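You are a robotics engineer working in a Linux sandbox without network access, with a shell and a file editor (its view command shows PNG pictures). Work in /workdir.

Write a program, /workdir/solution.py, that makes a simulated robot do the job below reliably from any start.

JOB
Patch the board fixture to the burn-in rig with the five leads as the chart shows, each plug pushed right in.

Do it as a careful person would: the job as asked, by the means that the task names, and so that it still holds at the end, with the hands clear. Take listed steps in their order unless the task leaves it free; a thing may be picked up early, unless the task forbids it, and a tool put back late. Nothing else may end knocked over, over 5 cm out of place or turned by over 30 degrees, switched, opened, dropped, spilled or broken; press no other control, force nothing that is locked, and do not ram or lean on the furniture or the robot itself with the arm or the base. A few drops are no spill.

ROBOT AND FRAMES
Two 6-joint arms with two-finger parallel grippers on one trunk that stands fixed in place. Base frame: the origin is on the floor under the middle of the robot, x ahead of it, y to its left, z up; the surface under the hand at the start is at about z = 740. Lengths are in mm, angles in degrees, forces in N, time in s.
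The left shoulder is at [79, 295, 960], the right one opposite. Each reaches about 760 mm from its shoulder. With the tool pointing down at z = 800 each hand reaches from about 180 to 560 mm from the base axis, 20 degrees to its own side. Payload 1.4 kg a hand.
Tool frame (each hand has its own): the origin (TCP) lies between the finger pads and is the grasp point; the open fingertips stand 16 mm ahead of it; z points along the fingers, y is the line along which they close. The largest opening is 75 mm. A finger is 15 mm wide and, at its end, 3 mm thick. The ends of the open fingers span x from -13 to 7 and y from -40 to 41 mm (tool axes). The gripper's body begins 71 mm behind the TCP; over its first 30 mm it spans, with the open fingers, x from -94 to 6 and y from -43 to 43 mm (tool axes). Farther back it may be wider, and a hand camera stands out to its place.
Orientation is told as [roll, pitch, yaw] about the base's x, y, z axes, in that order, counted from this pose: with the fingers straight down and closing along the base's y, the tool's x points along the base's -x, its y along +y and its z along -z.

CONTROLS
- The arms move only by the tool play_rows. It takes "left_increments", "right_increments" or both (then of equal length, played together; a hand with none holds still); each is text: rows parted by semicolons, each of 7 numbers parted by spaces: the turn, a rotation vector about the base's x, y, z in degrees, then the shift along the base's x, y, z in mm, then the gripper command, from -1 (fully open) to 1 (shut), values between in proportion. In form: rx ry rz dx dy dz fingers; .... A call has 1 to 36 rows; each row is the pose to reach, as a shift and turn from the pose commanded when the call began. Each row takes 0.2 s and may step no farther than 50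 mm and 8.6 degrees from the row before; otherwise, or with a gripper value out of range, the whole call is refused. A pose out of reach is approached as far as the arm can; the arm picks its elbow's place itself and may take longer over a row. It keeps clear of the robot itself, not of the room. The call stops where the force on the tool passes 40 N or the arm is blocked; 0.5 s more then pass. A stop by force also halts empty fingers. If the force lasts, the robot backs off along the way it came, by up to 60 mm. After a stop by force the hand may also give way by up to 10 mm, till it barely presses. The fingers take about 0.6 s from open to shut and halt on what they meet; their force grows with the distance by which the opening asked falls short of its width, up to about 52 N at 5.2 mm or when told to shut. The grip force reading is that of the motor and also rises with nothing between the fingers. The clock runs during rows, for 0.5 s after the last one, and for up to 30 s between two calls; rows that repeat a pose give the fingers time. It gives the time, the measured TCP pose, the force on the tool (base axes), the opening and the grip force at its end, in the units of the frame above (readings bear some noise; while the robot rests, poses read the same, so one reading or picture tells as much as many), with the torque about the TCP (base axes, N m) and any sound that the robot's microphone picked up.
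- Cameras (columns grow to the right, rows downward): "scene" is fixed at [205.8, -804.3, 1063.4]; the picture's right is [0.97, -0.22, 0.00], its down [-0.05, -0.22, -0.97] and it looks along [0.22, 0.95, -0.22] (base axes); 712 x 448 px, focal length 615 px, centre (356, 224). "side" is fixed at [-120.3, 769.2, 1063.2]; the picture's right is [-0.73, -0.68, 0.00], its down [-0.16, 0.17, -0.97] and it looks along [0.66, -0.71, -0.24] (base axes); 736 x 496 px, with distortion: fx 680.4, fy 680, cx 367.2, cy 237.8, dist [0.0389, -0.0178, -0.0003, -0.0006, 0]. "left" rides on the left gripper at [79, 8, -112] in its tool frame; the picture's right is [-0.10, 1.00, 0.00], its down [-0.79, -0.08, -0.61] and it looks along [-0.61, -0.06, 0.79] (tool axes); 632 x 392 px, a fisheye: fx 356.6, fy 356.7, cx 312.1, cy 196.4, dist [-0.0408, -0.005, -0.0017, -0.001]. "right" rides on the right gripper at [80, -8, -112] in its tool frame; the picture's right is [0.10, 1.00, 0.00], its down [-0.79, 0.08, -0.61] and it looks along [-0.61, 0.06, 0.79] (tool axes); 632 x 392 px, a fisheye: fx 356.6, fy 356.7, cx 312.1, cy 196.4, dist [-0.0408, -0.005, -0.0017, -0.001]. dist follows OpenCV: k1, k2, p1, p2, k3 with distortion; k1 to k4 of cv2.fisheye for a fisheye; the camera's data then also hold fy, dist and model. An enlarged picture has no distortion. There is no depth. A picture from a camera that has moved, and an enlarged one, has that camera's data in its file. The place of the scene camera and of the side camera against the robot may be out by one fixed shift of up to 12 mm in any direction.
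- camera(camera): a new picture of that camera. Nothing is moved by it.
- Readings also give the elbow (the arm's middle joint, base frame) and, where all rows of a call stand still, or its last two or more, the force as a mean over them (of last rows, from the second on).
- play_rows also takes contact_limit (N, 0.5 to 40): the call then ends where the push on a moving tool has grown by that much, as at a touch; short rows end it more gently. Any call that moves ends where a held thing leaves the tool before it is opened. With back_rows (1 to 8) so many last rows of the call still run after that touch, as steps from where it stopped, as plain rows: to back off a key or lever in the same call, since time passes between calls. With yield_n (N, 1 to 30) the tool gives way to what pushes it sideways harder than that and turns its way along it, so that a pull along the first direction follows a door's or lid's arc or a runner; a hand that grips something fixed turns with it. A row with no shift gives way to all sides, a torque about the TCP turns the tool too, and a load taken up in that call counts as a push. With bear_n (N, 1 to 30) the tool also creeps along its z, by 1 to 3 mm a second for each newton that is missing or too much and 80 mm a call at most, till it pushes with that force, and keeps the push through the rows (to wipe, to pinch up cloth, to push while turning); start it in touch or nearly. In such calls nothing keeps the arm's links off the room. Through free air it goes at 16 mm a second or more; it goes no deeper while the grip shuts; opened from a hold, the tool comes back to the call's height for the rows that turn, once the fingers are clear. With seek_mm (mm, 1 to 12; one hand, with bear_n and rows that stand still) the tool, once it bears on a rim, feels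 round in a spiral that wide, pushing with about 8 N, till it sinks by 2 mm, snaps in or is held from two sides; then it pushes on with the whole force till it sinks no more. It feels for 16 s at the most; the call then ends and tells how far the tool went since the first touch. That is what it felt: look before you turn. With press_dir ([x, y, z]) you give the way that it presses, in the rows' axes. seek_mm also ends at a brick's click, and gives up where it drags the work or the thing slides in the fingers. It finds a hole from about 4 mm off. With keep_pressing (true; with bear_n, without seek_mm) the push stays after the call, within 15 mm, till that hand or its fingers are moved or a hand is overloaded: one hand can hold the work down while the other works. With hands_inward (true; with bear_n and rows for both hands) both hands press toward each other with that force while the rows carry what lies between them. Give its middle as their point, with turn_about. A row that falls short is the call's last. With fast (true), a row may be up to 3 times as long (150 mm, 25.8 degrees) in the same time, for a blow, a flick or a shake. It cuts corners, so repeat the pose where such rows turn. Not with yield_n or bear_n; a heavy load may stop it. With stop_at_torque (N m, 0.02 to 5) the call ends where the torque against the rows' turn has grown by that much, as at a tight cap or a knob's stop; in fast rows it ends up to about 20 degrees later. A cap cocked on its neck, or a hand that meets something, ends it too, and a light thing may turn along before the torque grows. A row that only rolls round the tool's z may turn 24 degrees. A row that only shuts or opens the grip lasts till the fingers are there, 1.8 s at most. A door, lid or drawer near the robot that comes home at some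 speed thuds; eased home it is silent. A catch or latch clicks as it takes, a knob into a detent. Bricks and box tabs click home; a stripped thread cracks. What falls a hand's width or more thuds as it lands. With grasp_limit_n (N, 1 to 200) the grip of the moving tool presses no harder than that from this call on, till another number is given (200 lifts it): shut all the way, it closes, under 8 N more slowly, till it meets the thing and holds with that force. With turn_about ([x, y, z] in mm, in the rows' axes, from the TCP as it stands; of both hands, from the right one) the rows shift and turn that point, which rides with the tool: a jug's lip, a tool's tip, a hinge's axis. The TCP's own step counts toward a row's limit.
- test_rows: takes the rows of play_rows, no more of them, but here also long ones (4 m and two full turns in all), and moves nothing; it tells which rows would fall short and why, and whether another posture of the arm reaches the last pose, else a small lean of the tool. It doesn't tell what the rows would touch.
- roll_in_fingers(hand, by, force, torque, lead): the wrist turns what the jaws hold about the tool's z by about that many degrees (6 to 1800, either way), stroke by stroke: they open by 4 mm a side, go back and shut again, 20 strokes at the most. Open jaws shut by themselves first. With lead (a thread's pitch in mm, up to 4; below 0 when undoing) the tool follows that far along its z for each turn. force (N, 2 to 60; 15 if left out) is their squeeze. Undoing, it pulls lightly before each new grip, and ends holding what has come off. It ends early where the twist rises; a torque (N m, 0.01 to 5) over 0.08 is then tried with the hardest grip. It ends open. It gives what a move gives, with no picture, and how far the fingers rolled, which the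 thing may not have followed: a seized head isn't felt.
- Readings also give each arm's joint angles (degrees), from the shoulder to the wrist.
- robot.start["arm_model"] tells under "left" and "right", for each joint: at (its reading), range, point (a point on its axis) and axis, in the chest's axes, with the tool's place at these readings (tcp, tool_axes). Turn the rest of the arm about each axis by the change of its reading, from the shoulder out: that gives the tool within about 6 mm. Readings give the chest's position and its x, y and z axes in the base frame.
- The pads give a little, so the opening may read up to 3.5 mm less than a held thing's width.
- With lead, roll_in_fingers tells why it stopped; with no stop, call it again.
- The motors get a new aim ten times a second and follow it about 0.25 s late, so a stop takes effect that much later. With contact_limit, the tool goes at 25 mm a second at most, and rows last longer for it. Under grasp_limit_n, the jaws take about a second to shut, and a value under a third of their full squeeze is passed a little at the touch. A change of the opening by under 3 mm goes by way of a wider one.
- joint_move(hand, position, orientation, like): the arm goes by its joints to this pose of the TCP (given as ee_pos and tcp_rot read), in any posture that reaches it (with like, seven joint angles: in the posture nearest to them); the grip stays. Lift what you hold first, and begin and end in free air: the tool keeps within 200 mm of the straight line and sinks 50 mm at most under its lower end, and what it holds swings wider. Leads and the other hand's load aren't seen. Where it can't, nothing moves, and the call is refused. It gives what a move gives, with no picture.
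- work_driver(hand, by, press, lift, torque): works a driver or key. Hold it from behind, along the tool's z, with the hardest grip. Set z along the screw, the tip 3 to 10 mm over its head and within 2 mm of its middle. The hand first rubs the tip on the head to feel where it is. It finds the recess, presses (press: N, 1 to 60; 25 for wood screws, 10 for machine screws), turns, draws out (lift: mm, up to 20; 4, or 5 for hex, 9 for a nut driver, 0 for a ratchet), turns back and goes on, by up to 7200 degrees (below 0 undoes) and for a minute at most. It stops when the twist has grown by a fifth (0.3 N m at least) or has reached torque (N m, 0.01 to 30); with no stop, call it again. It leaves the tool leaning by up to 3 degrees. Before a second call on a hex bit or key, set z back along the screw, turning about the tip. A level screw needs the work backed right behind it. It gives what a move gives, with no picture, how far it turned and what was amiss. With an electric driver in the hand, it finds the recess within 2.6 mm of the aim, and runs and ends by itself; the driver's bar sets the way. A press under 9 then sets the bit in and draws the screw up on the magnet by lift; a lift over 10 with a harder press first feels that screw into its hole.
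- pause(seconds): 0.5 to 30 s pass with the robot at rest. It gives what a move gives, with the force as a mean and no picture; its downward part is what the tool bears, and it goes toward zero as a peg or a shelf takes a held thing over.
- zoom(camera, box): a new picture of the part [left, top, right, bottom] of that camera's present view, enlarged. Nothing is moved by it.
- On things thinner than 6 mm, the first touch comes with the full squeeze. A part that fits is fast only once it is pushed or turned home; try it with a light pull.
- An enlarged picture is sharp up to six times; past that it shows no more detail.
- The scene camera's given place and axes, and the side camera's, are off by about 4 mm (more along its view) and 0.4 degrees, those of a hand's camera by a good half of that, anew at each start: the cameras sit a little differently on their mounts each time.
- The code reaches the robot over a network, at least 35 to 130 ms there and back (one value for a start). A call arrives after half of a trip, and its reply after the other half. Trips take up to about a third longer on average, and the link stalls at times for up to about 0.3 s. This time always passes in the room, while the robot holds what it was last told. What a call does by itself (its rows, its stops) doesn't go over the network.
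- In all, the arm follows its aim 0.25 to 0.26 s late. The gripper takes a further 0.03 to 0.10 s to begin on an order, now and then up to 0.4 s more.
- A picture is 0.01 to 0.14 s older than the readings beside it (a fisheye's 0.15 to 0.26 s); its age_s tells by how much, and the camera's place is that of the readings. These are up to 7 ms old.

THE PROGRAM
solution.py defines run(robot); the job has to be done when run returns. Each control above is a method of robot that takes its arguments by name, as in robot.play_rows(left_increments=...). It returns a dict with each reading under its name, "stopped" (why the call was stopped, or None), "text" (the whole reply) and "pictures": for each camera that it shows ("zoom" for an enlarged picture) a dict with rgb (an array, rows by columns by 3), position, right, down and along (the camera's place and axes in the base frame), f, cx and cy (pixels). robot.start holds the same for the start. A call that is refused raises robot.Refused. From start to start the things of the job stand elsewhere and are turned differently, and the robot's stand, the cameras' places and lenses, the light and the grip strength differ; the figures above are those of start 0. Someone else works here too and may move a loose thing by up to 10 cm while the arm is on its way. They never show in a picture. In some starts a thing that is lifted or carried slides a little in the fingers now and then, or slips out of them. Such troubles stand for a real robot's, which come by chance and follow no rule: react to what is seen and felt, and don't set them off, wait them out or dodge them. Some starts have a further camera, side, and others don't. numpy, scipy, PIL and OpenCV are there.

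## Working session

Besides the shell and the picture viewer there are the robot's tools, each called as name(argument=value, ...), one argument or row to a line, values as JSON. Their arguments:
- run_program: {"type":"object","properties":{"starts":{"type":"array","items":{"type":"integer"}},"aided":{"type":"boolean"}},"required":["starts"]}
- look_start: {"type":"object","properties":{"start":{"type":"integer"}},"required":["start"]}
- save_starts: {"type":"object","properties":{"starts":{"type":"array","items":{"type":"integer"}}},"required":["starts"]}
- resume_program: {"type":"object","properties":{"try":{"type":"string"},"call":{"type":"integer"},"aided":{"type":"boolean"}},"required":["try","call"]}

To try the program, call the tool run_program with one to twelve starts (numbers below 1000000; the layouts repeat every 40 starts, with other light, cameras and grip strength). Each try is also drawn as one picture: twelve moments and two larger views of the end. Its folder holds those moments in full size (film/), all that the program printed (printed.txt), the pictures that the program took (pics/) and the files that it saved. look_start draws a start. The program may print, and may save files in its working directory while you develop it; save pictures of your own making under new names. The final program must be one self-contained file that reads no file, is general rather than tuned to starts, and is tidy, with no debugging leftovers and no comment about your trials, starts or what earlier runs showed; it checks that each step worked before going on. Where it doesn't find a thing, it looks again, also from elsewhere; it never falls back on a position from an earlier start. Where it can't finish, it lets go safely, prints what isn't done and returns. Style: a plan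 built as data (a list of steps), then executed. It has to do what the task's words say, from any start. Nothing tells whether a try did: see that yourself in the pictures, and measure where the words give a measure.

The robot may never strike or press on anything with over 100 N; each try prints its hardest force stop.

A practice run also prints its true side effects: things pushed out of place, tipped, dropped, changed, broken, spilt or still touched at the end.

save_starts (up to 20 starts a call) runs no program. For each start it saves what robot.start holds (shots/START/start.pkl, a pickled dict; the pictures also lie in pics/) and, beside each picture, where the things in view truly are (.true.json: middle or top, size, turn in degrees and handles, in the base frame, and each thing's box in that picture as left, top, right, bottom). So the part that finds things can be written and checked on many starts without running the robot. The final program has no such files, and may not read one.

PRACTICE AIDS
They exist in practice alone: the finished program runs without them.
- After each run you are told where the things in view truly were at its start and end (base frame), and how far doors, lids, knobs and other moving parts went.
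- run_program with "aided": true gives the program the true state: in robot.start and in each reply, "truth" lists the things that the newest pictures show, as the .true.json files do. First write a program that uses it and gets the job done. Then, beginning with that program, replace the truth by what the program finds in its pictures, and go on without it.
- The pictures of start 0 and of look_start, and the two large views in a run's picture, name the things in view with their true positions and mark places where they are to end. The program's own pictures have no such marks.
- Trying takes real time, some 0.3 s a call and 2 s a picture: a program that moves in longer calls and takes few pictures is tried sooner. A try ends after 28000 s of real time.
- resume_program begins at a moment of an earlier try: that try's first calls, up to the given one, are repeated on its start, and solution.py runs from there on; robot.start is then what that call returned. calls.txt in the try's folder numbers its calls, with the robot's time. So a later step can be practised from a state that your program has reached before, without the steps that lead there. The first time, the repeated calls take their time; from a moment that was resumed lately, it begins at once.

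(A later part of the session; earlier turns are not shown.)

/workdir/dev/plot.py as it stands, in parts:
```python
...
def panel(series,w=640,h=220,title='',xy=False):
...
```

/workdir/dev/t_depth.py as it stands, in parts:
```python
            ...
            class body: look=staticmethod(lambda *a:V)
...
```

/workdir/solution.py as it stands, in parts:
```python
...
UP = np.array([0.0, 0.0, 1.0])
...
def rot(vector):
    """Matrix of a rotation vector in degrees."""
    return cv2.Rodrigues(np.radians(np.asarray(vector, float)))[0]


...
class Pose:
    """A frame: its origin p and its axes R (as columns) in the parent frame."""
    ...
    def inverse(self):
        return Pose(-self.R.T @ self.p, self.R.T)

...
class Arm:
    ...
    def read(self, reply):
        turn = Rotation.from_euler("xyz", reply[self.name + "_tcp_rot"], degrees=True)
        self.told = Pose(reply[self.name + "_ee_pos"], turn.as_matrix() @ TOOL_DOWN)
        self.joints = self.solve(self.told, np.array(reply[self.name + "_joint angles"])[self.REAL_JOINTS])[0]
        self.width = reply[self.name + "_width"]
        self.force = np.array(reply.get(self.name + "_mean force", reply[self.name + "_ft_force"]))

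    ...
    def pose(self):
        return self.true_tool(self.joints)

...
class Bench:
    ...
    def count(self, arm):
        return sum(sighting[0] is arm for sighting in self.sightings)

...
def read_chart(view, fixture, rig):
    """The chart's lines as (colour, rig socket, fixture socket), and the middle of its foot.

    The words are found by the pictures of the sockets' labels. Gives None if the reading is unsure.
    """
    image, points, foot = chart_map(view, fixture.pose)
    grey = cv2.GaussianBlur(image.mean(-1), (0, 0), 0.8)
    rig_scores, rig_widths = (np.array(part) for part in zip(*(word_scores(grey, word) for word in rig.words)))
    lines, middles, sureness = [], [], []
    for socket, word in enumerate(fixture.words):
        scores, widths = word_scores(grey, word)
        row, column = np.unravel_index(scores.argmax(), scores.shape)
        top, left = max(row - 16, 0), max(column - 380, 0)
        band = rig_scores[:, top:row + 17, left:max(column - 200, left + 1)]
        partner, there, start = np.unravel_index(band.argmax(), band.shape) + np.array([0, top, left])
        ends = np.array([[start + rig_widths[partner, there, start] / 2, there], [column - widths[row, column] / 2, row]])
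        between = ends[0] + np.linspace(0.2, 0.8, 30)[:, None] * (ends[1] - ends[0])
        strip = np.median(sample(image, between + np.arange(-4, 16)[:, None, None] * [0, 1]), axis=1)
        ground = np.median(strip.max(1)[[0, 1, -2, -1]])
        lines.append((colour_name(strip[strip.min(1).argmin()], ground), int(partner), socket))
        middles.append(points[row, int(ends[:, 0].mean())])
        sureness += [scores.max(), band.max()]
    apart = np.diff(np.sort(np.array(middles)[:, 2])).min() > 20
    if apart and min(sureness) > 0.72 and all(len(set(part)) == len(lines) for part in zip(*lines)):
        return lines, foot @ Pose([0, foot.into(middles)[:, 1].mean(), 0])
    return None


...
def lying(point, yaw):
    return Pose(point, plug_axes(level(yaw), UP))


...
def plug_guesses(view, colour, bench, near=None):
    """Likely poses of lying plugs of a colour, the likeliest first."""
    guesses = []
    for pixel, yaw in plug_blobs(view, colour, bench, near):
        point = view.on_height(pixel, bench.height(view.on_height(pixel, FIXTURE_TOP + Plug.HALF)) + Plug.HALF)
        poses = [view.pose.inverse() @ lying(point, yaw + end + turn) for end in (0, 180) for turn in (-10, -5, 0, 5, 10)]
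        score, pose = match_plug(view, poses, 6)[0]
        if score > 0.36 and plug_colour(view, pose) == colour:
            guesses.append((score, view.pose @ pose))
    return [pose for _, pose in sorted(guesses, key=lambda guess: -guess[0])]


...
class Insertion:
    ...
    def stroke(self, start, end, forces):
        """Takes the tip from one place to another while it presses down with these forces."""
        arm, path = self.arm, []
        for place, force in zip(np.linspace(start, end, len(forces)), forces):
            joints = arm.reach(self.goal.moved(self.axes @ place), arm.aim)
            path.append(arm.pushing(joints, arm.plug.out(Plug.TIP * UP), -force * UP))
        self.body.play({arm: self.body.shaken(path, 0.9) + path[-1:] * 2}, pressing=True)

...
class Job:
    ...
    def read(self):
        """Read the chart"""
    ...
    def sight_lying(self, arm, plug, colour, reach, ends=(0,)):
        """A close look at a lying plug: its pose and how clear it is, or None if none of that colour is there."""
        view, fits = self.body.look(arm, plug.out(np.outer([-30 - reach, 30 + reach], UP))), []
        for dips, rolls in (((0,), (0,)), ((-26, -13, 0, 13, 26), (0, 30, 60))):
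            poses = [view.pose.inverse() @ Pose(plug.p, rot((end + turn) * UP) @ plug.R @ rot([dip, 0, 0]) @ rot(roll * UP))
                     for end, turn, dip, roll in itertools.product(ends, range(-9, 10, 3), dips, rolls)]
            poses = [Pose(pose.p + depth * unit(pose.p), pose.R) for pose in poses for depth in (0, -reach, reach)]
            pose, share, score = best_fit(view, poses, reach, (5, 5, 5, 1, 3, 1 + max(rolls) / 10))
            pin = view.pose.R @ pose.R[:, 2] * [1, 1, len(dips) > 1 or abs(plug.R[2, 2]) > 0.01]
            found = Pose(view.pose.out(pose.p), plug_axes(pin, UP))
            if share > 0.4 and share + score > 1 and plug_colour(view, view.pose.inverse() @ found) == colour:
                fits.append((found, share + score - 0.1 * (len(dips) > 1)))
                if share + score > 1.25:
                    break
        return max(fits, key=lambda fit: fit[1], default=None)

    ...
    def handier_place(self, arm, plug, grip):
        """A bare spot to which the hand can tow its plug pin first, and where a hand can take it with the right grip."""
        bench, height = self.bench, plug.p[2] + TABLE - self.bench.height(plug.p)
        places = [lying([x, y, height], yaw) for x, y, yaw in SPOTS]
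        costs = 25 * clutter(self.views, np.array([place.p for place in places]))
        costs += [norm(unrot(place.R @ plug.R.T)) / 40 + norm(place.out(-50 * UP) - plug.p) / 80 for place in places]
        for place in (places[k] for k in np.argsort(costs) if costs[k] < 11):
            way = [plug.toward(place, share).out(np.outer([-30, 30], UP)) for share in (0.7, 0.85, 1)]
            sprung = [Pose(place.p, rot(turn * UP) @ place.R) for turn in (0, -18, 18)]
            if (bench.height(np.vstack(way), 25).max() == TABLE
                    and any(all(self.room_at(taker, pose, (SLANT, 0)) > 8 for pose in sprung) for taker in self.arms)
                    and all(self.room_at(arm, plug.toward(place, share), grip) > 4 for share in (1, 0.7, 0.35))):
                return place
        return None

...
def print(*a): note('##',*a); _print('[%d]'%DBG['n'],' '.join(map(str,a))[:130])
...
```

```bash
cd /workdir; sed -n 331,600p src/i_job.py; cat src/h_insert.py
```

```text
        self.body.move(arm, arm.pose.moved(70 * UP), step=15)

    def regrip(self, lead, end):
        """Takes hold of a plug that stands in its socket."""
        arm, yaw = self.hands[end], self.approach_yaw(lead, end)
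        plug = Pose(self.panels[end].socket(lead.sockets[end]) + Plug.FRONT * UP, plug_axes(-UP, level(yaw + 90)))
        arm.opening = 26
        self.body.travel({arm: grasp(plug, level(yaw + 90)).moved(150 * UP - 70 * level(yaw))})
        self.take_standing(arm, plug, ((50, 35, 10), (25, 12, 6), (0, 0, 4)), Plug.ABOVE_PANEL)
        return arm

    # ---- getting both plugs into the hands

    @staticmethod
    def hanging_pose(arm):
        """The tool's pose for letting the lead hang in front of the other hand."""
        axes = slanted(-115 * arm.side, -20)
        axes = rot(-65 * arm.side * axes @ held_pose(SLANT).R[:, 2]) @ axes
        bow = axes @ (held_pose(SLANT).R[:, 2] - arm.plug.R[:, 2]) * 55
        return Pose([350 - bow[0] / 2, arm.side * 110, 1200 - bow[2] / 2], axes)

    @staticmethod
    def hanging_end(tool, plug):
        """Where the free plug comes to hang."""
        return (tool @ plug).out(-60 * UP) + [15, 0, -317]

    def carrying(self, middle=0.0):
        return {arm: upright(held_pose(SLANT), np.array([370, middle + arm.side * 85, 1000]), -30 * arm.side)
                for arm in self.arms}

    def share(self, lead):
        """Take the plugs of the {} lead in both hands"""
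        for _ in range(4):
            if lead.seated or all(map(holds_well, self.arms)):
                return
            top = max(self.holders(), key=holds_well)
            self.hang(top)
            self.take_hanging(top, UNTWIST if top is self.hands["fixture"] and holds_well(top) else 0)
        raise Trouble("the plugs could not be taken properly")

    def shape(self, lead):
        """Shape the {} lead into an arch"""
        # The cable keeps the bend that it gets at the upper plug. At the rig, that bend makes
        # the arch lean away from the sockets that are still open, where a plug would pinch it.
        top, pair = self.hands["rig"], self.carrying()
        if not lead.seated and self.hands["fixture"].pose.p[2] > 1100:
            self.stretch(top)
            self.body.together({arm: pose.moved([0, 0, 120] if arm is top else [0, top.side * 70, -80])
                                for arm, pose in pair.items()}, pair)

    @staticmethod
    def facing(point, yaw):
        """The tool's pose for a look at a hanging plug."""
        return Pose(point - 125 * level(yaw) + 60 * UP, slanted(yaw, SLANT))

    def stretching(self, top):
        """Poses at which the other hand holds its plug in line with the cable, slack and taut, and near plumb."""
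        low, options = self.body.other(top), []
        angle, root = held_angle(low), (self.hanging_pose(top) @ top.plug).out(-35 * UP)
        for yaw, more in itertools.product(range(60, 111, 10), (5, 15, 25)):
            across = level(yaw * top.side + 90)
            axes = plug_axes(rot((max(abs(angle) - 60, 0) + more) * across) @ -UP, across)
            poses = [grasp(Pose(root + length * axes[:, 2], axes), np.sign(angle) * across, angle)
                     for length in (TAUT - 55, TAUT)]
            options.append((min(20, *map(low.room, poses)) - more / 4 - yaw / 100, poses))
        return max(options, key=lambda option: option[0])[1]

    def stretch(self, top):
        """Draws a lead that both hands hold straight down from this one. Gives the other hand's pose."""
        low, (slack, taut) = self.body.other(top), self.stretching(top)
        self.body.together(self.carrying())
        self.body.travel({top: self.hanging_pose(top), low: slack})
        self.body.move(low, taut, step=8)
        return taut

    def hang(self, top):
        """Lets the lead hang from this hand alone. A bend stays in the cable, so it is drawn straight first."""
        body, low, hang = self.body, self.body.other(top), self.hanging_pose(top)
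        ready = self.facing(self.hanging_end(hang, top.plug), 95 * top.side).moved([-30, -top.side * 70, 30])
        if low.plug:
            taut = self.stretch(top)
            body.fingers(low, 50)
            body.travel({low: taut.moved(-70 * taut.R[:, 2])}, {low: ready.moved([0, -top.side * 60, 40])})
        else:
            # The free plug trails along in front of the fixture and comes down from above the seated leads.
            aside = np.clip(top.side * top.pose.p[1] - 60, 0, 150)
            if top.pose.p[2] < 1030:
                body.travel({top: Pose([310 + aside / 2, top.side * (110 + 1.3 * aside), 1030], slanted(0, 10))})
            body.travel({top: hang.moved([aside / 5, top.side * max(aside, 100), 50]), low: ready})
            body.move(top, hang, step=15)

    def take_hanging(self, top, best):
        """Takes the free plug with the lead turned by this much, or else so that the plug doesn't lean to the hand."""
        low, middle, held = self.body.other(top), self.hanging_end(top.pose, top.plug), top.aimed @ top.plug
        poses = {turn: swung(swung(top.aimed, np.r_[0, 0, 0, -0.3 * turn * top.side * held.R[:, 2]], held.p),
                             np.r_[0, 0, 0, -0.7 * turn * top.side * UP], middle) for turn in range(0, 141, 20)}
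        turns = list(itertools.takewhile(lambda turn: turn == 0 or top.room(poses[turn]) > 6, poses))
        turned, best = 0, min(best, turns[-1])
        for _ in range(3):
            if best != turned:
                way = [turn for turn in turns if (turn - turned) * (turn - best) <= 0]
                self.body.move(top, *(poses[turn] for turn in sorted(way, reverse=best < turned)))
            turned, (middle, pin) = best, self.find_hanging(low, middle)
            sides = {turn: self.choose_side(low, middle, rot(0.8 * (turned - turn) * top.side * UP) @ pin)
                     for turn in turns}
            best = max(turns, key=lambda turn: sides[turn][0] - abs(turn - turned) / 10)
            if best == turned:
                break
        worth, plug = sides[turned]
        if worth < 0:
            raise Trouble("the plug hangs out of reach")
        if norm(unrot(self.before(plug, 0, 0).R @ low.pose.R.T)) > 30:
            self.body.travel({low: self.before(plug, 100, 50)})
        self.take_standing(low, plug, ((55, 25, 16), (25, 8, 6), (0, 0, 4)))

    def find_hanging(self, arm, middle):
        """The middle and the pin's direction of a plug that hangs about here, from two looks that agree."""
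        arm.opening, sights = 30, []
        for yaw in (95, 50, 72, 28, 105):
            self.body.travel({arm: self.facing(middle, -yaw * arm.side)})
            self.body.call("pause", seconds=1.5)
            with contextlib.suppress(Trouble):
                sights.append(self.sight_standing(arm, Pose(middle, plug_axes(-UP, level(0))), 40, HANGING_SEARCHES))
            for pair in itertools.combinations(sights, 2):
                if agree(*pair):
                    return seen_middle(pair), seen_axis(sum(plug.R[:, 2] for plug, _ in pair), pair)
        raise Trouble("the hanging plug was not found")

    def choose_side(self, arm, middle, pin):
        """How handy the best side of a hanging plug is (below 0: not at all), and the plug's pose with x toward it.

        The gripper's body has to keep off the cable, or it pushes the plug away.
        """
        cable, options = np.linspace(middle - 45 * pin, middle + 200 * UP - 15 * pin, 40), []
        for yaw in range(15, 104, 8):
            plug = Pose(middle, plug_axes(pin, level(90 - yaw * arm.side)))
            tools = self.before(plug, 0, 0), self.before(plug, 55, 25)
            outside = np.maximum(np.abs(tools[0].into(cable) - [-44, 0, -154]) - [50, 46, 83], 0)
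            gap, lowest = np.linalg.norm(outside, axis=1).min(), tools[0].out(HAND_POINTS)[:, 2].min()
            worth = min(gap - 2, 12, lowest - 815, *(3 * (arm.room(tool) - 6) for tool in tools))
            options.append((worth - abs(yaw - 55) / 20, plug))
        return max(options, key=lambda option: option[0])

    # ---- plugging in

    def approach_yaw(self, lead, end):
        """The heading of the hand at a socket: from its own side, as its reach allows."""
        arm, socket = self.hands[end], self.panels[end].socket(lead.sockets[end])
        yaws = [heading(self.bench.fixture.pose.R[:, 0]) - arm.side * turn
                for turn in ((45, 38, 30) if end == "rig" else (20, 28, 36, 45))]
        return max(yaws, key=lambda yaw: min(15, *(arm.room(upright(held_pose(SLANT), socket + z * UP, yaw))
                                                   for z in (-18, 60))))

    def waiting(self, lead, height):
        """Where the fixture's hand keeps its plug while the other hand is at the rig."""
        arm, fixture = self.hands["fixture"], self.bench.fixture.pose
        across = fixture.into(self.bench.rig.socket(lead.sockets["rig"]))[1] + arm.side * 60
        return upright(held_pose(SLANT), fixture.out([-45, across, height]), self.approach_yaw(lead, "fixture"))

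    def check_grip(self, arm):
        """Has the other hand look from the side how the plug leans in the fingers, which their own camera can't tell."""
        plug = arm.pose @ arm.plug
        with contextlib.suppress(Trouble):
            sight = self.sight_standing(self.body.other(arm), plug, 16, [(range(-20, 21, 4), (0,))], Plug.FORE)
            pin = arm.pose.R.T @ seen_axis(plug.R[:, 2], [sight])
            turn = heading(pin[::-2]) - held_angle(arm)
            if abs(turn) > 4:
                arm.plug = Pose(arm.plug.p, rot([0, turn, 0]) @ arm.plug.R)
        if not holds_well(arm):
            raise Trouble("the plug has turned in the fingers")

    def connect_rig(self, lead):
        """Plug the {} lead into the rig"""
        if "rig" not in lead.seated:
            arm, socket = self.hands["rig"], self.bench.rig.socket(lead.sockets["rig"])
            self.body.together(self.carrying((socket[1] + self.waiting(lead, 0).p[1]) / 6))
            for holder in self.arms:
                self.check_grip(holder)
            self.body.together(*({arm: upright(arm.plug, socket + height * UP, self.approach_yaw(lead, "rig")),
                                  self.hands["fixture"]: self.waiting(lead, height)} for height in (165, 48)))
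            self.seat(lead, "rig")

    def connect_fixture(self, lead):
        """Plug the {} lead into the fixture"""
        if "fixture" not in lead.seated:
            arm, panel = self.hands["fixture"], self.bench.fixture
            before = panel.socket(lead.sockets["fixture"]) + panel.pose.R @ [-45, 0, 50]
            self.body.move(arm, upright(arm.plug, before, self.approach_yaw(lead, "fixture")))
            self.seat(lead, "fixture")

    def seat(self, lead, end):
        arm = self.hands[end]
        Insertion(self.body, arm, self.panels[end], lead.sockets[end], self.approach_yaw(lead, end)).run()
        lead.seated.add(end)
        self.inspected = False
        self.release(arm)

    def inspect(self):
        """Check that no plug has come out again"""
        if self.inspected:
            return
        bare = {end: np.zeros(panel.count) for end, panel in self.panels.items()}
        for arm in self.arms:
            arm.opening = 0
            for view in self.panel_views(arm, HIGH_VIEWS):
                if track(view, self.bench.panels, 10)[0] > 0.5:
                    for end, panel in self.panels.items():
                        bare[end] += panel.bareness(view) > 0.85
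        for lead in self.leads:
            lead.seated = {end for end in lead.seated if bare[end][lead.sockets[end]] < 2}
        self.inspected = True

    # ---- letting go

    def release(self, arm):
        self.body.play({arm: [arm.reach(arm.pose, arm.joints)] * 3})
        self.body.fingers(arm, 26)
        self.withdraw(arm)

    def withdraw(self, arm):
        """Backs an empty hand out along its fingers and parks it, going under a raised hand and over the boxes."""
        tool = arm.aimed
        if tool.p[2] < 915:
            self.body.move(arm, tool.moved(-45 * tool.R[:, 2]), step=12)
        if self.body.other(arm).pose.p[2] > 1100 and arm.side * tool.p[1] < 200:
            self.body.travel({arm: Pose([300, arm.side * 230, 950], slanted(-60 * arm.side, SLANT))})
        elif tool.p[2] < 860:
            self.body.travel({arm: tool.moved(-105 * tool.R[:, 2] + 60 * UP)})
        self.park(arm)

    def recover(self):
        """Brings about a state from which the steps can go on."""
        for arm in self.arms:
            with contextlib.suppress(Trouble):
                if not arm.plug:
                    self.body.fingers(arm, max(arm.opening, 26))    # they may have shut on the cable
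                    self.withdraw(arm)
                elif arm.pose.p[2] < 860:
                    self.body.travel({arm: arm.aimed.moved(45 * UP)})
        self.body.find_aims()

    def put_down(self, lead):
        """Put down what is still held of the {} lead"""
        for arm in self.holders():
            if lead.seated:
                low = upright(held_pose(SLANT), self.bench.fixture.pose.out([-40, 0, 12]), -20 * arm.side)
                self.body.travel({arm: low.moved(80 * UP)}, {arm: low})
            elif len(self.holders()) == 2:
                self.body.together(self.carrying())
            else:
                plug, grip = self.places[arm]
                low, behind = self.over(plug, grip, 20), -level(heading(plug.R[:, 2]))
                stations = [low.moved(height * (UP + 0.4 * behind)) for height in (320, 200, 100, 40)]
                self.body.travel({arm: Pose([330, plug.p[1], 1160], slanted(0, 50))},
                                 *({arm: pose} for pose in stations if arm.room(pose) > 0))
                self.body.move(arm, low, step=12)
            self.release(arm)

    def let_go(self, lead):
        """Let go of the {} lead"""
        for arm in self.holders():
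            self.release(arm)
# ---------------------------------------------------------------- holding and plugging in

SLANT = 55.0    # between the fingers and a plug that is held for plugging in


def held_pose(angle):
    """The place in the tool for a plug whose pin makes this angle with the fingers."""
    return Pose([-0.5, 0, 10 + 0.13 * abs(90 - abs(angle))], rot([0, angle, 0]))


def held_angle(arm):
    return float(np.degrees(np.arctan2(arm.plug.R[0, 2], arm.plug.R[2, 2])))


def holds_well(arm):
    """Whether the hand holds a plug so that it can push it right in."""
    if not arm.plug or arm.misses > 1:
        return False
    corner = arm.plug.into([6, 0, 16])
    return -15 < held_angle(arm) - SLANT < 9 and -6 < corner[2] < Plug.FRONT - 1 and abs(corner[0]) < 14


def grasp(plug, across, angle=SLANT):
    """The tool's pose for taking a plug with the fingers closing along across."""
    return Pose(plug.p, plug_axes(plug.R[:, 2], across)) @ held_pose(angle).inverse()


def upright(plug, tip, yaw):
    """The tool's pose at which a plug held thus points straight down with its tip here."""
    axes = slanted(yaw, SLANT)
    axes = rot(np.degrees(np.cross(axes @ plug.R[:, 2], -UP))) @ axes
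    return Pose(tip - axes @ plug.out(Plug.TIP * UP), axes)


def find_in_hand(arm, view, guess, reach):
    """The pose in the tool of the plug between the fingers, the share of it that was found and its score."""
    middle, axes = guess.p * [1, 0, 1], plug_axes(guess.R[:, 2] * [1, 0, 1], np.array([0, 1.0, 0]))
    twist = max(0.0, np.degrees(np.arcsin(min(1, (arm.width + 1.05) / 16.97))) - 45)
    poses = [arm.mount.inverse() @ Pose(middle + depth * unit(middle - arm.mount.p), axes @ rot(roll * UP))
             for depth in (-4, 0, 4) for roll in (twist, -twist)]
    pose, share, score = best_fit(view, poses, reach, (3, 3, 3, 2, 0.7, 2), Plug.ENDS)
    return arm.mount @ pose, share, score


class Insertion:
    """Guides a held plug into a socket by the hand's camera.

    The camera tells the tip's distance only roughly, so the tip is set down short of the hole
    and drawn lightly along the line of sight till it drops in.
    """

    STEPS, IN_HOLE, PINCHING, HOME = 17, -2.1, -10.6, -13.0
    # The pin's way for raking a cable aside: toward the other row of sockets, and along its own.
    RAKE = np.array([[-24, 0], [-8, 8], [0, 13], [20, 13], [40, 30], [20, 13], [0, 13], [-2, 4]])
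    # Where each sweep ends, ahead of the socket and beside it, and the force on the tip.
    SWEEPS = ((8, 0, 1), (-5, 0, 1.3), (10, 0.9, 1), (-7, -0.9, 1.3), (12, 0, 1.6), (-9, 1.7, 1.3),
              (12, -1.7, 1.3), (-11, 0, 1.6), (14, 0, 2))

    def __init__(self, body, arm, panel, index, yaw):
        self.body, self.arm, self.panel, self.socket = body, arm, panel, panel.socket(index)
        self.axes, self.slack, self.tracked = rot([0, 0, yaw]), None, False
        self.goal = upright(arm.plug, self.socket, yaw)

    def follow_plug(self, view, parts):
        """Keeps up with the plug's place in the fingers."""
        arm = self.arm
        pose, share = fit_plug(view, arm.mount.inverse() @ arm.plug, (1, 1, 1, 1, 0.3, 2), parts)
        arm.plug = arm.mount @ pose
        if share < 0.6 and parts == Plug.ENDS:
            other, better, _ = find_in_hand(arm, view, arm.plug, 12)
            if better > max(share + 0.1, 0.5):
                arm.plug = other
                if not holds_well(arm):
                    raise Trouble("the plug has slid in the fingers")

    def measure(self, in_hole=False):
        """Where the tip is from the socket's mouth: ahead, beside and above. Renews the goal."""
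        arm, beside = self.arm, 45 * self.axes[:, 1]
        view = self.body.look(arm, [(arm.pose @ arm.plug).out(-36 * UP), self.socket - 8 * UP,
                                    self.socket + beside, self.socket - beside])
        self.follow_plug(view, Plug.IN_SOCKET if in_hole else Plug.ENDS)
        told, held = view.pose, arm.mount.inverse() @ arm.plug
        guess = told @ (self.slack or Pose())
        starts, fits = [(guess, 3), (guess, 10)], []
        if in_hole:
            miss = (guess @ held).out(Plug.TIP * UP) - self.socket
            starts[1:] = [(guess.moved(depth * UP - miss), 1) for depth in (-14, -11, -8)]
        for view.pose, reach in starts:
            share = track(view, [self.panel], reach, (reach + 1, 4, reach + 1, 0.5, 0.5, 0.5), min(reach, 2))[0]
            fits.append((share, told.inverse() @ view.pose))
            if share > 0.5 and not in_hole:
                break
        share, slack = max(fits, key=lambda fit: fit[0])
        self.tracked = share > 0.5
        if self.tracked:
            self.slack = slack
        if not self.slack:
            raise Trouble("the socket is not in sight")
        plug = told @ self.slack @ held
        miss = plug.out(Plug.TIP * UP) - self.socket
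        self.goal = swung(arm.pose, np.r_[-miss, np.degrees(np.cross(plug.R[:, 2], -UP))],
                          (arm.pose @ arm.plug).out(Plug.TIP * UP))
        return miss @ self.axes

    def stroke(self, start, end, forces):
        """Takes the tip from one place to another while it presses down with these forces."""
        arm, path = self.arm, []
        for place, force in zip(np.linspace(start, end, len(forces)), forces):
            joints = arm.reach(self.goal.moved(self.axes @ place), arm.aim)
            path.append(arm.pushing(joints, arm.plug.out(Plug.TIP * UP), -force * UP))
        self.body.play({arm: self.body.shaken(path, 0.9) + path[-1:] * 2}, pressing=True)

    def approach(self, place):
        self.body.move(self.arm, *(self.goal.moved(self.axes @ place + z * UP) for z in (45, 16)), settle=True)
        self.measure()

    def rake(self, side):
        """Comes down outside any loop of cable that lies round the socket, and pushes it aside with the pin."""
        way = self.panel.inward * np.c_[self.RAKE * [1, side], np.zeros(len(self.RAKE))] @ self.panel.pose.R.T @ self.axes
        self.approach(way[0])
        way = [way[0] + 16 * UP, *(way + 3 * UP)]
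        path = self.body.line(self.arm, *(self.goal.moved(self.axes @ place) for place in way), step=5)
        self.body.play({self.arm: self.body.shaken(path, 0.9)}, pressing=True)
        return way[-1]

    def find_hole(self, start):
        """Sets the tip down and sweeps till it drops in. Gives where it then is."""
        place = np.array([-1.0, 0, -2])
        self.stroke(start, place, np.clip(np.linspace(-2, 1, self.STEPS), 0, 1))
        tip = self.measure()
        for ahead, beside, force in self.SWEEPS:
            if tip[2] < self.IN_HOLE:
                break
            start, place = place, np.array([ahead, np.clip(place[1] + 0.7 * (beside - tip[1]), -5, 5), -2])
            self.stroke(start, place, [force + (tip[2] > 1)] * self.STEPS)
            tip = self.measure()
        return tip

    def push_home(self, tip, wary):
        """Pushes ever harder till the plug snaps in, and tells whether it is right down.

        A wary push ends early where a cable may lie between the plug and the panel.
        """
        for force in (6, 8, 11, 14, 18, 22):
            home = [*tip[:2], -16]
            self.stroke(tip, home, [force] * 10)
            if "snap" in self.body.heard:
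                self.stroke(home, home, [force + 3] * 4)
                break
            tip = self.measure(in_hole=True)
            if tip[2] > 2 * self.IN_HOLE or wary and force > 8 and tip[2] < self.PINCHING:
                break
        self.stroke(home, home, [2] * 6)
        depth = self.measure(in_hole=True)[2]
        return depth < self.HOME if self.tracked else "snap" in self.body.heard and force < 14

    def run(self):
        for side, wary in ((0, True), (self.arm.side, True), (-self.arm.side, False)):
            self.body.heard = ""
            if side:
                tip = self.find_hole(self.rake(side))
            else:
                self.approach(np.zeros(3))
                tip = self.find_hole(np.array([-1.0, 0, 11]))
            if tip[2] < self.IN_HOLE and self.push_home(tip, wary):
                return
            self.stroke(tip * [1, 1, 0], tip * [1, 1, 0] + 20 * UP, np.linspace(0, -2 - 12 * ("snap" in self.body.heard), 8))
        self.arm.misses += 1
        raise Trouble("the plug did not go in")
```

```bash
cd /workdir; cp -r src dev/src_065; python - <<'E'
import glob
def sub(l,a,b):
    p=glob.glob(f'src/{l}_*.py')[0]; s=open(p).read(); assert s.count(a)==1,(l,a,s.count(a)); open(p,'w').write(s.replace(a,b))
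sub('f',"ends = np.array([[start + rig_widths[partner, there, start] / 2, there], [column - widths[row, column] / 2, row]])",
"ends = np.array([[start + rig_widths[partner, there, start] / 2, there],\n                         [column - widths[row, column] / 2, row]])")
sub('g',"poses = [view.pose.inverse() @ lying(point, yaw + end + turn) for end in (0, 180) for turn in (-10, -5, 0, 5, 10)]",
"poses = [view.pose.inverse() @ lying(point, yaw + end + turn)\n                 for end in (0, 180) for turn in (-10, -5, 0, 5, 10)]")
sub('h',"        way = self.panel.inward * np.c_[self.RAKE * [1, side], np.zeros(len(self.RAKE))] @ self.panel.pose.R.T @ self.axes\n",
"        way = np.c_[self.RAKE * [1, side], np.zeros(len(self.RAKE))]\n        way = self.panel.inward * way @ self.panel.pose.R.T @ self.axes\n")
sub('h',"""            self.stroke(tip * [1, 1, 0], tip * [1, 1, 0] + 20 * UP, np.linspace(0, -2 - 12 * ("snap" in self.body.heard), 8))""",
"""            mouth, pull = tip * [1, 1, 0], 2 + 12 * ("snap" in self.body.heard)
            self.stroke(mouth, mouth + 20 * UP, np.linspace(0, -pull, 8))""")
sub('i',"poses = [view.pose.inverse() @ Pose(plug.p, rot((end + turn) * UP) @ plug.R @ rot([dip, 0, 0]) @ rot(roll * UP))\n",
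"poses = [view.pose.inverse()\n                     @ Pose(plug.p, rot((end + turn) * UP) @ plug.R @ rot([dip, 0, 0]) @ rot(roll * UP))\n")
sub('i','A bare spot to which the hand can tow its plug pin first, and where a hand can take it with the right grip.','A bare spot to which the hand can tow its plug pin first, and where a hand can grip it well.')
sub('i',"Has the other hand look from the side how the plug leans in the fingers, which their own camera can't tell.","Has the other hand look how the plug leans in the fingers, which their own camera can't tell.")
E
cat src/[a-y]_*.py > solution.py; python -c "import solution; print('ok')"; awk 'length>120' solution.py | wc -l; cp solution.py dev/final_066.py
```

```text
ok
0
```

run_program(
  starts=[30,31,32,33,34],
)

```text
start 30: the program ran to its end; ended at 1307 s after 499 calls; force stops 0; side effects: none; picture: runs/066_start30/film.png
truly, at the start (base frame, mm): red lead middle [303.0, -269.0, 743.0]; red plug middle [368.0, -187.0, 746.0], turned -65.0 degrees; red plug middle [328.0, -168.0, 746.0], turned -58.0 degrees; black lead middle [545.0, 329.0, 743.0]; black plug middle [544.0, 226.0, 746.0], turned -106.0 degrees; black plug middle [501.0, 235.0, 746.0], turned -97.0 degrees; yellow lead middle [468.0, 433.0, 743.0]; yellow plug middle [480.0, 330.0, 746.0], turned -71.0 degrees; yellow plug middle [436.0, 334.0, 746.0], turned -99.0 degrees; blue lead middle [335.0, 311.0, 743.0]; blue plug middle [356.0, 210.0, 746.0], turned -84.0 degrees; blue plug middle [312.0, 210.0, 746.0], turned -117.0 degrees; white lead middle [563.0, -295.0, 743.0]; white plug middle [531.0, -196.0, 746.0], turned -29.0 degrees; white plug middle [493.0, -218.0, 746.0], turned -25.0 degrees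; patch chart middle [679.0, 64.0, 873.0], turned -92.0 degrees
truly, at the end (base frame, mm): red lead middle [477.0, 63.0, 841.0]; red plug middle [505.0, 128.0, 808.0], turned 44.0 degrees; red plug middle [403.0, 100.0, 784.0], turned 22.0 degrees; black lead middle [478.0, -12.0, 853.0]; black plug middle [403.0, 20.0, 784.0], turned -158.0 degrees; black plug middle [505.0, 56.0, 808.0], turned 135.0 degrees; yellow lead middle [450.0, -28.0, 839.0]; yellow plug middle [403.0, 60.0, 784.0], turned -159.0 degrees; yellow plug middle [505.0, -16.0, 808.0], turned 136.0 degrees; blue lead middle [476.0, -51.0, 873.0]; blue plug middle [505.0, 20.0, 808.0], turned 135.0 degrees; blue plug middle [403.0, -60.0, 784.0], turned -123.0 degrees; white lead middle [459.0, -100.0, 816.0]; white plug middle [505.0, -88.0, 808.0], turned 45.0 degrees; white plug middle [403.0, -20.0, 784.0], turned 21.0 degrees
All leads are patched as the chart shows.

start 31: the program ran to its end; ended at 1232 s after 484 calls; force stops 0; side effects: none; picture: runs/066_start31/film.png
truly, at the start (base frame, mm): red lead middle [445.0, -332.0, 743.0]; red plug middle [419.0, -232.0, 746.0], turned -13.0 degrees; red plug middle [380.0, -251.0, 746.0], turned -5.0 degrees; black lead middle [556.0, 327.0, 743.0]; black plug middle [626.0, 250.0, 746.0], turned -64.0 degrees; black plug middle [588.0, 228.0, 746.0], turned -54.0 degrees; yellow lead middle [306.0, 303.0, 743.0]; yellow plug middle [361.0, 216.0, 746.0], turned -46.0 degrees; yellow plug middle [319.0, 201.0, 746.0], turned -74.0 degrees; blue lead middle [444.0, 334.0, 743.0]; blue plug middle [453.0, 230.0, 746.0], turned -90.0 degrees; blue plug middle [410.0, 236.0, 746.0], turned -124.0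 degrees; white lead middle [608.0, -327.0, 743.0]; white plug middle [598.0, -223.0, 746.0], turned -41.0 degrees; white plug middle [556.0, -237.0, 746.0], turned -37.0 degrees
truly, at the end (base frame, mm): red lead middle [476.0, 63.0, 842.0]; red plug middle [505.0, 128.0, 808.0], turned 44.0 degrees; red plug middle [403.0, 100.0, 784.0], turned 22.0 degrees; black lead middle [458.0, 1.0, 876.0]; black plug middle [505.0, 56.0, 808.0], turned 134.0 degrees; black plug middle [403.0, 20.0, 784.0], turned -158.0 degrees; yellow lead middle [442.0, -25.0, 850.0]; yellow plug middle [505.0, -16.0, 808.0], turned 135.0 degrees; yellow plug middle [403.0, 60.0, 784.0], turned -119.0 degrees; blue lead middle [490.0, -61.0, 850.0]; blue plug middle [403.0, -60.0, 784.0], turned -159.0 degrees; blue plug middle [505.0, 20.0, 808.0], turned 136.0 degrees; white lead middle [460.0, -99.0, 814.0]; white plug middle [505.0, -88.0, 808.0], turned 44.0 degrees; white plug middle [403.0, -20.0, 784.0], turned 21.0 degrees
All leads are patched as the chart shows.

start 32: the program ran to its end; ended at 1320 s after 512 calls; force stops 0; side effects: none; picture: runs/066_start32/film.png
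truly, at the start (base frame, mm): red lead middle [335.0, -324.0, 743.0]; red plug middle [408.0, -251.0, 746.0], turned -72.0 degrees; red plug middle [371.0, -227.0, 746.0], turned -65.0 degrees; black lead middle [490.0, 351.0, 743.0]; black plug middle [540.0, 273.0, 746.0], turned -94.0 degrees; black plug middle [505.0, 245.0, 746.0], turned 50.0 degrees; yellow lead middle [293.0, 290.0, 743.0]; yellow plug middle [286.0, 187.0, 746.0], turned -82.0 degrees; yellow plug middle [243.0, 199.0, 746.0], turned -110.0 degrees; blue lead middle [438.0, 376.0, 743.0]; blue plug middle [463.0, 276.0, 746.0], turned -74.0 degrees; blue plug middle [419.0, 275.0, 746.0], turned -126.0 degrees; white lead middle [541.0, -315.0, 743.0]; white plug middle [607.0, -235.0, 746.0], turned -86.0 degrees; white plug middle [568.0, -215.0, 746.0], turned -82.0 degrees
truly, at the end (base frame, mm): red lead middle [477.0, 64.0, 844.0]; red plug middle [505.0, 128.0, 808.0], turned 45.0 degrees; red plug middle [403.0, 100.0, 784.0], turned 21.0 degrees; black lead middle [471.0, -16.0, 846.0]; black plug middle [403.0, 20.0, 784.0], turned -157.0 degrees; black plug middle [505.0, 56.0, 808.0], turned 135.0 degrees; yellow lead middle [452.0, -27.0, 837.0]; yellow plug middle [403.0, 60.0, 784.0], turned -159.0 degrees; yellow plug middle [505.0, -16.0, 808.0], turned 134.0 degrees; blue lead middle [491.0, -61.0, 849.0]; blue plug middle [403.0, -60.0, 784.0], turned -159.0 degrees; blue plug middle [505.0, 20.0, 808.0], turned 136.0 degrees; white lead middle [461.0, -99.0, 813.0]; white plug middle [505.0, -88.0, 808.0], turned 43.0 degrees; white plug middle [403.0, -20.0, 784.0], turned 22.0 degrees
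All leads are patched as the chart shows.

start 33: the program ran to its end; ended at 1230 s after 478 calls; force stops 0; side effects: none; picture: runs/066_start33/film.png
truly, at the start (base frame, mm): red lead middle [376.0, -264.0, 743.0]; red plug middle [444.0, -185.0, 746.0], turned -68.0 degrees; red plug middle [405.0, -164.0, 746.0], turned -61.0 degrees; black lead middle [590.0, 316.0, 743.0]; black plug middle [602.0, 213.0, 746.0], turned -99.0 degrees; black plug middle [559.0, 217.0, 746.0], turned -90.0 degrees; yellow lead middle [337.0, 288.0, 743.0]; yellow plug middle [395.0, 203.0, 746.0], turned -43.0 degrees; yellow plug middle [355.0, 186.0, 746.0], turned -71.0 degrees; blue lead middle [486.0, 321.0, 743.0]; blue plug middle [502.0, 219.0, 746.0], turned -87.0 degrees; blue plug middle [458.0, 222.0, 746.0], turned -120.0 degrees; white lead middle [534.0, -308.0, 743.0]; white plug middle [580.0, -215.0, 746.0], turned -73.0 degrees; white plug middle [538.0, -204.0, 746.0], turned -69.0 degrees
truly, at the end (base frame, mm): red lead middle [528.0, 64.0, 843.0]; red plug middle [555.0, 128.0, 808.0], turned 44.0 degrees; red plug middle [453.0, 100.0, 784.0], turned 21.0 degrees; black lead middle [533.0, -9.0, 850.0]; black plug middle [453.0, 20.0, 784.0], turned -159.0 degrees; black plug middle [555.0, 56.0, 808.0], turned 136.0 degrees; yellow lead middle [496.0, -28.0, 839.0]; yellow plug middle [555.0, -16.0, 808.0], turned 134.0 degrees; yellow plug middle [453.0, 60.0, 784.0], turned -125.0 degrees; blue lead middle [540.0, -61.0, 850.0]; blue plug middle [453.0, -60.0, 784.0], turned -159.0 degrees; blue plug middle [555.0, 20.0, 808.0], turned 134.0 degrees; white lead middle [509.0, -100.0, 815.0]; white plug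 middle [555.0, -88.0, 808.0], turned 44.0 degrees; white plug middle [453.0, -20.0, 784.0], turned 20.0 degrees
All leads are patched as the chart shows.

start 34: the program ran to its end; ended at 1200 s after 463 calls; force stops 0; side effects: none; picture: runs/066_start34/film.png
truly, at the start (base frame, mm): red lead middle [325.0, -258.0, 743.0]; red plug middle [389.0, -177.0, 746.0], turned -65.0 degrees; red plug middle [349.0, -158.0, 746.0], turned -58.0 degrees; black lead middle [525.0, 371.0, 743.0]; black plug middle [532.0, 268.0, 746.0], turned -102.0 degrees; black plug middle [489.0, 274.0, 746.0], turned -93.0 degrees; yellow lead middle [287.0, 381.0, 743.0]; yellow plug middle [288.0, 277.0, 746.0], turned -77.0 degrees; yellow plug middle [245.0, 286.0, 746.0], turned -106.0 degrees; blue lead middle [367.0, 354.0, 743.0]; blue plug middle [420.0, 264.0, 746.0], turned -65.0 degrees; blue plug middle [378.0, 251.0, 746.0], turned -99.0 degrees; white lead middle [516.0, -277.0, 743.0]; white plug middle [513.0, -173.0, 746.0], turned -45.0 degrees; white plug middle [470.0, -184.0, 746.0], turned -41.0 degrees
truly, at the end (base frame, mm): red lead middle [477.0, 113.0, 841.0]; red plug middle [505.0, 178.0, 808.0], turned 44.0 degrees; red plug middle [403.0, 150.0, 784.0], turned 22.0 degrees; black lead middle [477.0, 46.0, 868.0]; black plug middle [403.0, 70.0, 784.0], turned -159.0 degrees; black plug middle [505.0, 106.0, 808.0], turned 135.0 degrees; yellow lead middle [452.0, 23.0, 837.0]; yellow plug middle [403.0, 110.0, 784.0], turned -158.0 degrees; yellow plug middle [505.0, 34.0, 808.0], turned 134.0 degrees; blue lead middle [468.0, 0.0, 877.0]; blue plug middle [505.0, 70.0, 808.0], turned 135.0 degrees; blue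 plug middle [403.0, -10.0, 784.0], turned -158.0 degrees; white lead middle [460.0, -50.0, 813.0]; white plug middle [505.0, -38.0, 808.0], turned 44.0 degrees; white plug middle [403.0, 30.0, 784.0], turned 21.0 degrees
All leads are patched as the chart shows.
```

run_program(
  starts=[35,36,37,38,39],
)

```text
start 35: the program ran to its end; ended at 1111 s after 434 calls; force stops 0; side effects: none; picture: runs/067_start35/film.png
truly, at the start (base frame, mm): red lead middle [362.0, -251.0, 743.0]; red plug middle [387.0, -150.0, 746.0], turned -41.0 degrees; red plug middle [343.0, -149.0, 746.0], turned -33.0 degrees; black lead middle [487.0, 349.0, 743.0]; black plug middle [548.0, 265.0, 746.0], turned -70.0 degrees; black plug middle [507.0, 247.0, 746.0], turned -60.0 degrees; yellow lead middle [257.0, 302.0, 743.0]; yellow plug middle [284.0, 202.0, 746.0], turned -63.0 degrees; yellow plug middle [240.0, 200.0, 746.0], turned -91.0 degrees; blue lead middle [359.0, 326.0, 743.0]; blue plug middle [371.0, 223.0, 746.0], turned -88.0 degrees; blue plug middle [327.0, 227.0, 746.0], turned -122.0 degrees; white lead middle [451.0, -276.0, 743.0]; white plug middle [465.0, -173.0, 746.0], turned -54.0 degrees; white plug middle [421.0, -177.0, 746.0], turned -50.0 degrees; patch chart middle [680.0, -64.0, 873.0], turned -92.0 degrees
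truly, at the end (base frame, mm): red lead middle [476.0, 64.0, 847.0]; red plug middle [505.0, 128.0, 808.0], turned 45.0 degrees; red plug middle [403.0, 100.0, 784.0], turned 21.0 degrees; black lead middle [455.0, 6.0, 881.0]; black plug middle [505.0, 56.0, 808.0], turned 134.0 degrees; black plug middle [403.0, 20.0, 784.0], turned -159.0 degrees; yellow lead middle [441.0, -25.0, 850.0]; yellow plug middle [505.0, -16.0, 808.0], turned 134.0 degrees; yellow plug middle [403.0, 60.0, 784.0], turned -118.0 degrees; blue lead middle [491.0, -61.0, 850.0]; blue plug middle [403.0, -60.0, 784.0], turned -159.0 degrees; blue plug middle [505.0, 20.0, 808.0], turned 134.0 degrees; white lead middle [459.0, -100.0, 816.0]; white plug middle [505.0, -88.0, 808.0], turned 44.0 degrees; white plug middle [403.0, -20.0, 784.0], turned 21.0 degrees
All leads are patched as the chart shows.

start 36: the program ran to its end; ended at 1391 s after 540 calls; force stops 0; side effects: none; picture: runs/067_start36/film.png
truly, at the start (base frame, mm): red lead middle [299.0, -207.0, 743.0]; red plug middle [266.0, -109.0, 746.0], turned -8.0 degrees; red plug middle [228.0, -132.0, 746.0], turned -1.0 degrees; black lead middle [496.0, 333.0, 743.0]; black plug middle [539.0, 238.0, 746.0], turned -79.0 degrees; black plug middle [496.0, 229.0, 746.0], turned -91.0 degrees; yellow lead middle [347.0, 288.0, 743.0]; yellow plug middle [325.0, 190.0, 746.0], turned -104.0 degrees; yellow plug middle [283.0, 203.0, 746.0], turned 58.0 degrees; blue lead middle [436.0, 324.0, 743.0]; blue plug middle [447.0, 221.0, 746.0], turned 4.0 degrees; blue plug middle [425.0, 226.0, 746.0], turned -119.0 degrees; white lead middle [443.0, -238.0, 743.0]; white plug middle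 [423.0, -136.0, 746.0], turned -35.0 degrees; white plug middle [382.0, -154.0, 746.0], turned -31.0 degrees; patch chart middle [696.0, -33.0, 873.0], turned -100.0 degrees
truly, at the end (base frame, mm): red lead middle [476.0, 62.0, 841.0]; red plug middle [505.0, 128.0, 808.0], turned 44.0 degrees; red plug middle [403.0, 100.0, 784.0], turned 21.0 degrees; black lead middle [458.0, 2.0, 878.0]; black plug middle [505.0, 56.0, 808.0], turned 134.0 degrees; black plug middle [403.0, 20.0, 784.0], turned -158.0 degrees; yellow lead middle [451.0, -27.0, 838.0]; yellow plug middle [403.0, 60.0, 784.0], turned -159.0 degrees; yellow plug middle [505.0, -16.0, 808.0], turned 134.0 degrees; blue lead middle [458.0, -41.0, 884.0]; blue plug middle [505.0, 20.0, 808.0], turned 134.0 degrees; blue plug middle [403.0, -60.0, 784.0], turned -158.0 degrees; white lead middle [459.0, -100.0, 815.0]; white plug middle [505.0, -88.0, 808.0], turned 45.0 degrees; white plug middle [403.0, -20.0, 784.0], turned 22.0 degrees
Pick up the blue lead: the fingers missed the plug
Pick up the blue lead: the fingers missed the plug
Pick up the blue lead: the fingers missed the plug
All leads are patched as the chart shows.

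start 37: the program ran to its end; ended at 1303 s after 507 calls; force stops 0; side effects: none; picture: runs/067_start37/film.png
truly, at the start (base frame, mm): red lead middle [409.0, -277.0, 743.0]; red plug middle [397.0, -174.0, 746.0], turned -20.0 degrees; red plug middle [355.0, -188.0, 746.0], turned -13.0 degrees; black lead middle [701.0, 312.0, 743.0]; black plug middle [655.0, 221.0, 746.0], turned -123.0 degrees; black plug middle [620.0, 247.0, 746.0], turned -142.0 degrees; yellow lead middle [262.0, 310.0, 743.0]; yellow plug middle [289.0, 210.0, 746.0], turned -62.0 degrees; yellow plug middle [245.0, 208.0, 746.0], turned -91.0 degrees; blue lead middle [503.0, 377.0, 743.0]; blue plug middle [530.0, 277.0, 746.0], turned -80.0 degrees; blue plug middle [486.0, 275.0, 746.0], turned -114.0 degrees; white lead middle [553.0, -311.0, 743.0]; white plug middle [536.0, -209.0, 746.0], turned -37.0 degrees; white plug middle [495.0, -225.0, 746.0], turned -33.0 degrees
truly, at the end (base frame, mm): red lead middle [476.0, 62.0, 841.0]; red plug middle [505.0, 128.0, 808.0], turned 44.0 degrees; red plug middle [403.0, 100.0, 784.0], turned 21.0 degrees; black lead middle [487.0, -9.0, 848.0]; black plug middle [403.0, 20.0, 784.0], turned -159.0 degrees; black plug middle [505.0, 56.0, 808.0], turned 134.0 degrees; yellow lead middle [443.0, -2.0, 878.0]; yellow plug middle [505.0, -16.0, 808.0], turned 133.0 degrees; yellow plug middle [403.0, 60.0, 784.0], turned -131.0 degrees; blue lead middle [491.0, -61.0, 849.0]; blue plug middle [403.0, -60.0, 784.0], turned -159.0 degrees; blue plug middle [505.0, 20.0, 808.0], turned 134.0 degrees; white lead middle [460.0, -99.0, 812.0]; white plug middle [505.0, -88.0, 808.0], turned 45.0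 degrees; white plug middle [403.0, -20.0, 784.0], turned 21.0 degrees
Pick up the black lead: the black plug is no longer there
Pick up the black lead: the left hand cannot reach [631. 242. 767.]
All leads are patched as the chart shows.

start 38: the program ran to its end; ended at 480 s after 140 calls; force stops 0; side effects: none; picture: runs/067_start38/film.png
truly, at the start (base frame, mm): red lead middle [385.0, -384.0, 743.0]; red plug middle [376.0, -280.0, 746.0], turned -22.0 degrees; red plug middle [334.0, -293.0, 746.0], turned -15.0 degrees; black lead middle [533.0, 319.0, 743.0]; black plug middle [568.0, 222.0, 746.0], turned -86.0 degrees; black plug middle [524.0, 216.0, 746.0], turned -77.0 degrees; yellow lead middle [347.0, 357.0, 743.0]; yellow plug middle [380.0, 259.0, 746.0], turned -59.0 degrees; yellow plug middle [336.0, 254.0, 746.0], turned -88.0 degrees; blue lead middle [421.0, 290.0, 743.0]; blue plug middle [435.0, 188.0, 746.0], turned -87.0 degrees; blue plug middle [392.0, 191.0, 746.0], turned -121.0 degrees; white lead middle [590.0, -356.0, 743.0]; white plug middle [570.0, -255.0, 746.0], turned -36.0 degrees; white plug middle [530.0, -272.0, 746.0], turned -32.0 degrees; patch chart middle [711.0, 30.0, 873.0], turned -96.0 degrees
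truly, at the end (base frame, mm): red lead middle [385.0, -384.0, 743.0]; red plug middle [376.0, -280.0, 746.0], turned -22.0 degrees; red plug middle [334.0, -293.0, 746.0], turned -15.0 degrees; black lead middle [533.0, 319.0, 743.0]; black plug middle [568.0, 222.0, 746.0], turned -86.0 degrees; black plug middle [524.0, 216.0, 746.0], turned -77.0 degrees; yellow lead middle [347.0, 357.0, 743.0]; yellow plug middle [380.0, 259.0, 746.0], turned -59.0 degrees; yellow plug middle [336.0, 254.0, 746.0], turned -88.0 degrees; blue lead middle [421.0, 290.0, 743.0]; blue plug middle [435.0, 188.0, 746.0], turned -87.0 degrees; blue plug middle [392.0, 191.0, 746.0], turned -121.0 degrees; white lead middle [590.0, -356.0, 743.0]; white plug middle [570.0, -255.0, 746.0], turned -36.0 degrees; white plug middle [530.0, -272.0, 746.0], turned -32.0 degrees
Read the chart: the chart could not be read
Read the chart: the chart could not be read
Read the chart: the chart could not be read
Not done: no lead is patched

start 39: the program ran to its end; ended at 2915 s after 1093 calls; force stops 2, the hardest at 40 N; side effects: none; picture: runs/067_start39/film.png
truly, at the start (base frame, mm): red lead middle [340.0, -151.0, 744.0]; red plug middle [347.0, -49.0, 746.0], turned -80.0 degrees; red plug middle [305.0, -52.0, 746.0], turned 176.0 degrees; black lead middle [499.0, 421.0, 744.0]; black plug middle [578.0, 350.0, 746.0], turned 57.0 degrees; black plug middle [541.0, 328.0, 746.0], turned -20.0 degrees; yellow lead middle [375.0, 471.0, 743.0]; yellow plug middle [410.0, 374.0, 746.0], turned -44.0 degrees; yellow plug middle [366.0, 368.0, 746.0], turned -165.0 degrees; blue lead middle [446.0, 387.0, 744.0]; blue plug middle [480.0, 291.0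, 746.0], turned -126.0 degrees; blue plug middle [437.0, 283.0, 746.0], turned 175.0 degrees; white lead middle [358.0, -148.0, 744.0]; white plug middle [434.0, -79.0, 746.0], turned -120.0 degrees; white plug middle [399.0, -53.0, 746.0], turned 72.0 degrees
truly, at the end (base frame, mm): red lead middle [328.0, -103.0, 745.0]; red plug middle [461.0, -10.0, 748.0], turned -150.0 degrees; red plug middle [292.0, -230.0, 746.0], turned -93.0 degrees; black lead middle [521.0, 77.0, 829.0]; black plug middle [555.0, 156.0, 808.0], turned 132.0 degrees; black plug middle [453.0, 120.0, 784.0], turned -138.0 degrees; yellow lead middle [505.0, 100.0, 856.0]; yellow plug middle [555.0, 84.0, 808.0], turned 134.0 degrees; yellow plug middle [453.0, 160.0, 784.0], turned -160.0 degrees; blue lead middle [505.0, 36.0, 850.0]; blue plug middle [555.0, 120.0, 808.0], turned 133.0 degrees; blue plug middle [453.0, 40.0, 784.0], turned -131.0 degrees; white lead middle [482.0, -19.0, 785.0]; white plug middle [514.0, -74.0, 751.0], turned 92.0 degrees; white plug middle [555.0, 12.0, 809.0], turned -57.0 degrees
 still held of the red lead: right hand out of reach, approached as far as the arm can
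Put down what is still held of the red lead: stopped in row 6 (right hand): the force on the tool passed its limit at 40 N (the readings are from after the stop); the commanded pose is now the measured one
Pick up the red lead: the fingers missed the plug
Take the plugs of the red lead in both hands: stopped in row 17 (right hand): the arm was blocked; the commanded pose is now the measured one
Take the plugs of the red lead in both hands: stopped in row 14 (right hand): the arm was blocked; the commanded pose is now the measured one
Take the plugs of the red lead in both hands: stopped in row 14 (right hand): the arm was blocked; the commanded pose is now the measured one
Put down what is still held of the red lead: stopped in row 17 (right hand): the force on the tool passed its limit at 40 N (the readings are from after the stop); the commanded pose is now the measured one
Put down what is still held of the red lead: stopped in row 6 (right hand): the arm was blocked; the commanded pose is now the measured one
Pick up the red lead: the fingers missed the plug
Pick up the red lead: the red plug is no longer there
Take the plugs of the red lead in both hands: the hanging plug was not found
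Take the plugs of the red lead in both hands: the hanging plug was not found
Pick up the white lead: the plug is not where it should be
Pick up the white lead: the plug is not where it should be
Pick up the white lead: the plug is not where it should be
Pick up the white lead: the plug is not where it should be
Pick up the white lead: the plug is not where it should be
Pick up the white lead: the plug is not where it should be
Pick up the white lead: the plug is not where it should be
Pick up the white lead: the plug is not where it should be
Pick up the red lead: the fingers missed the plug
Pick up the red lead: the red plug is no longer there
Take the plugs of the red lead in both hands: the hanging plug was not found
Take the plugs of the red lead in both hands: the hanging plug was not found
Pick up the red lead: the fingers missed the plug
Take the plugs of the red lead in both hands: the hanging plug was not found
Take the plugs of the red lead in both hands: the hanging plug was not found
Take the plugs of the red lead in both hands: the hanging plug was not found
Not done: the white lead's plug at the fixture, the red lead's plug at the rig, the red lead's plug at the fixture
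```

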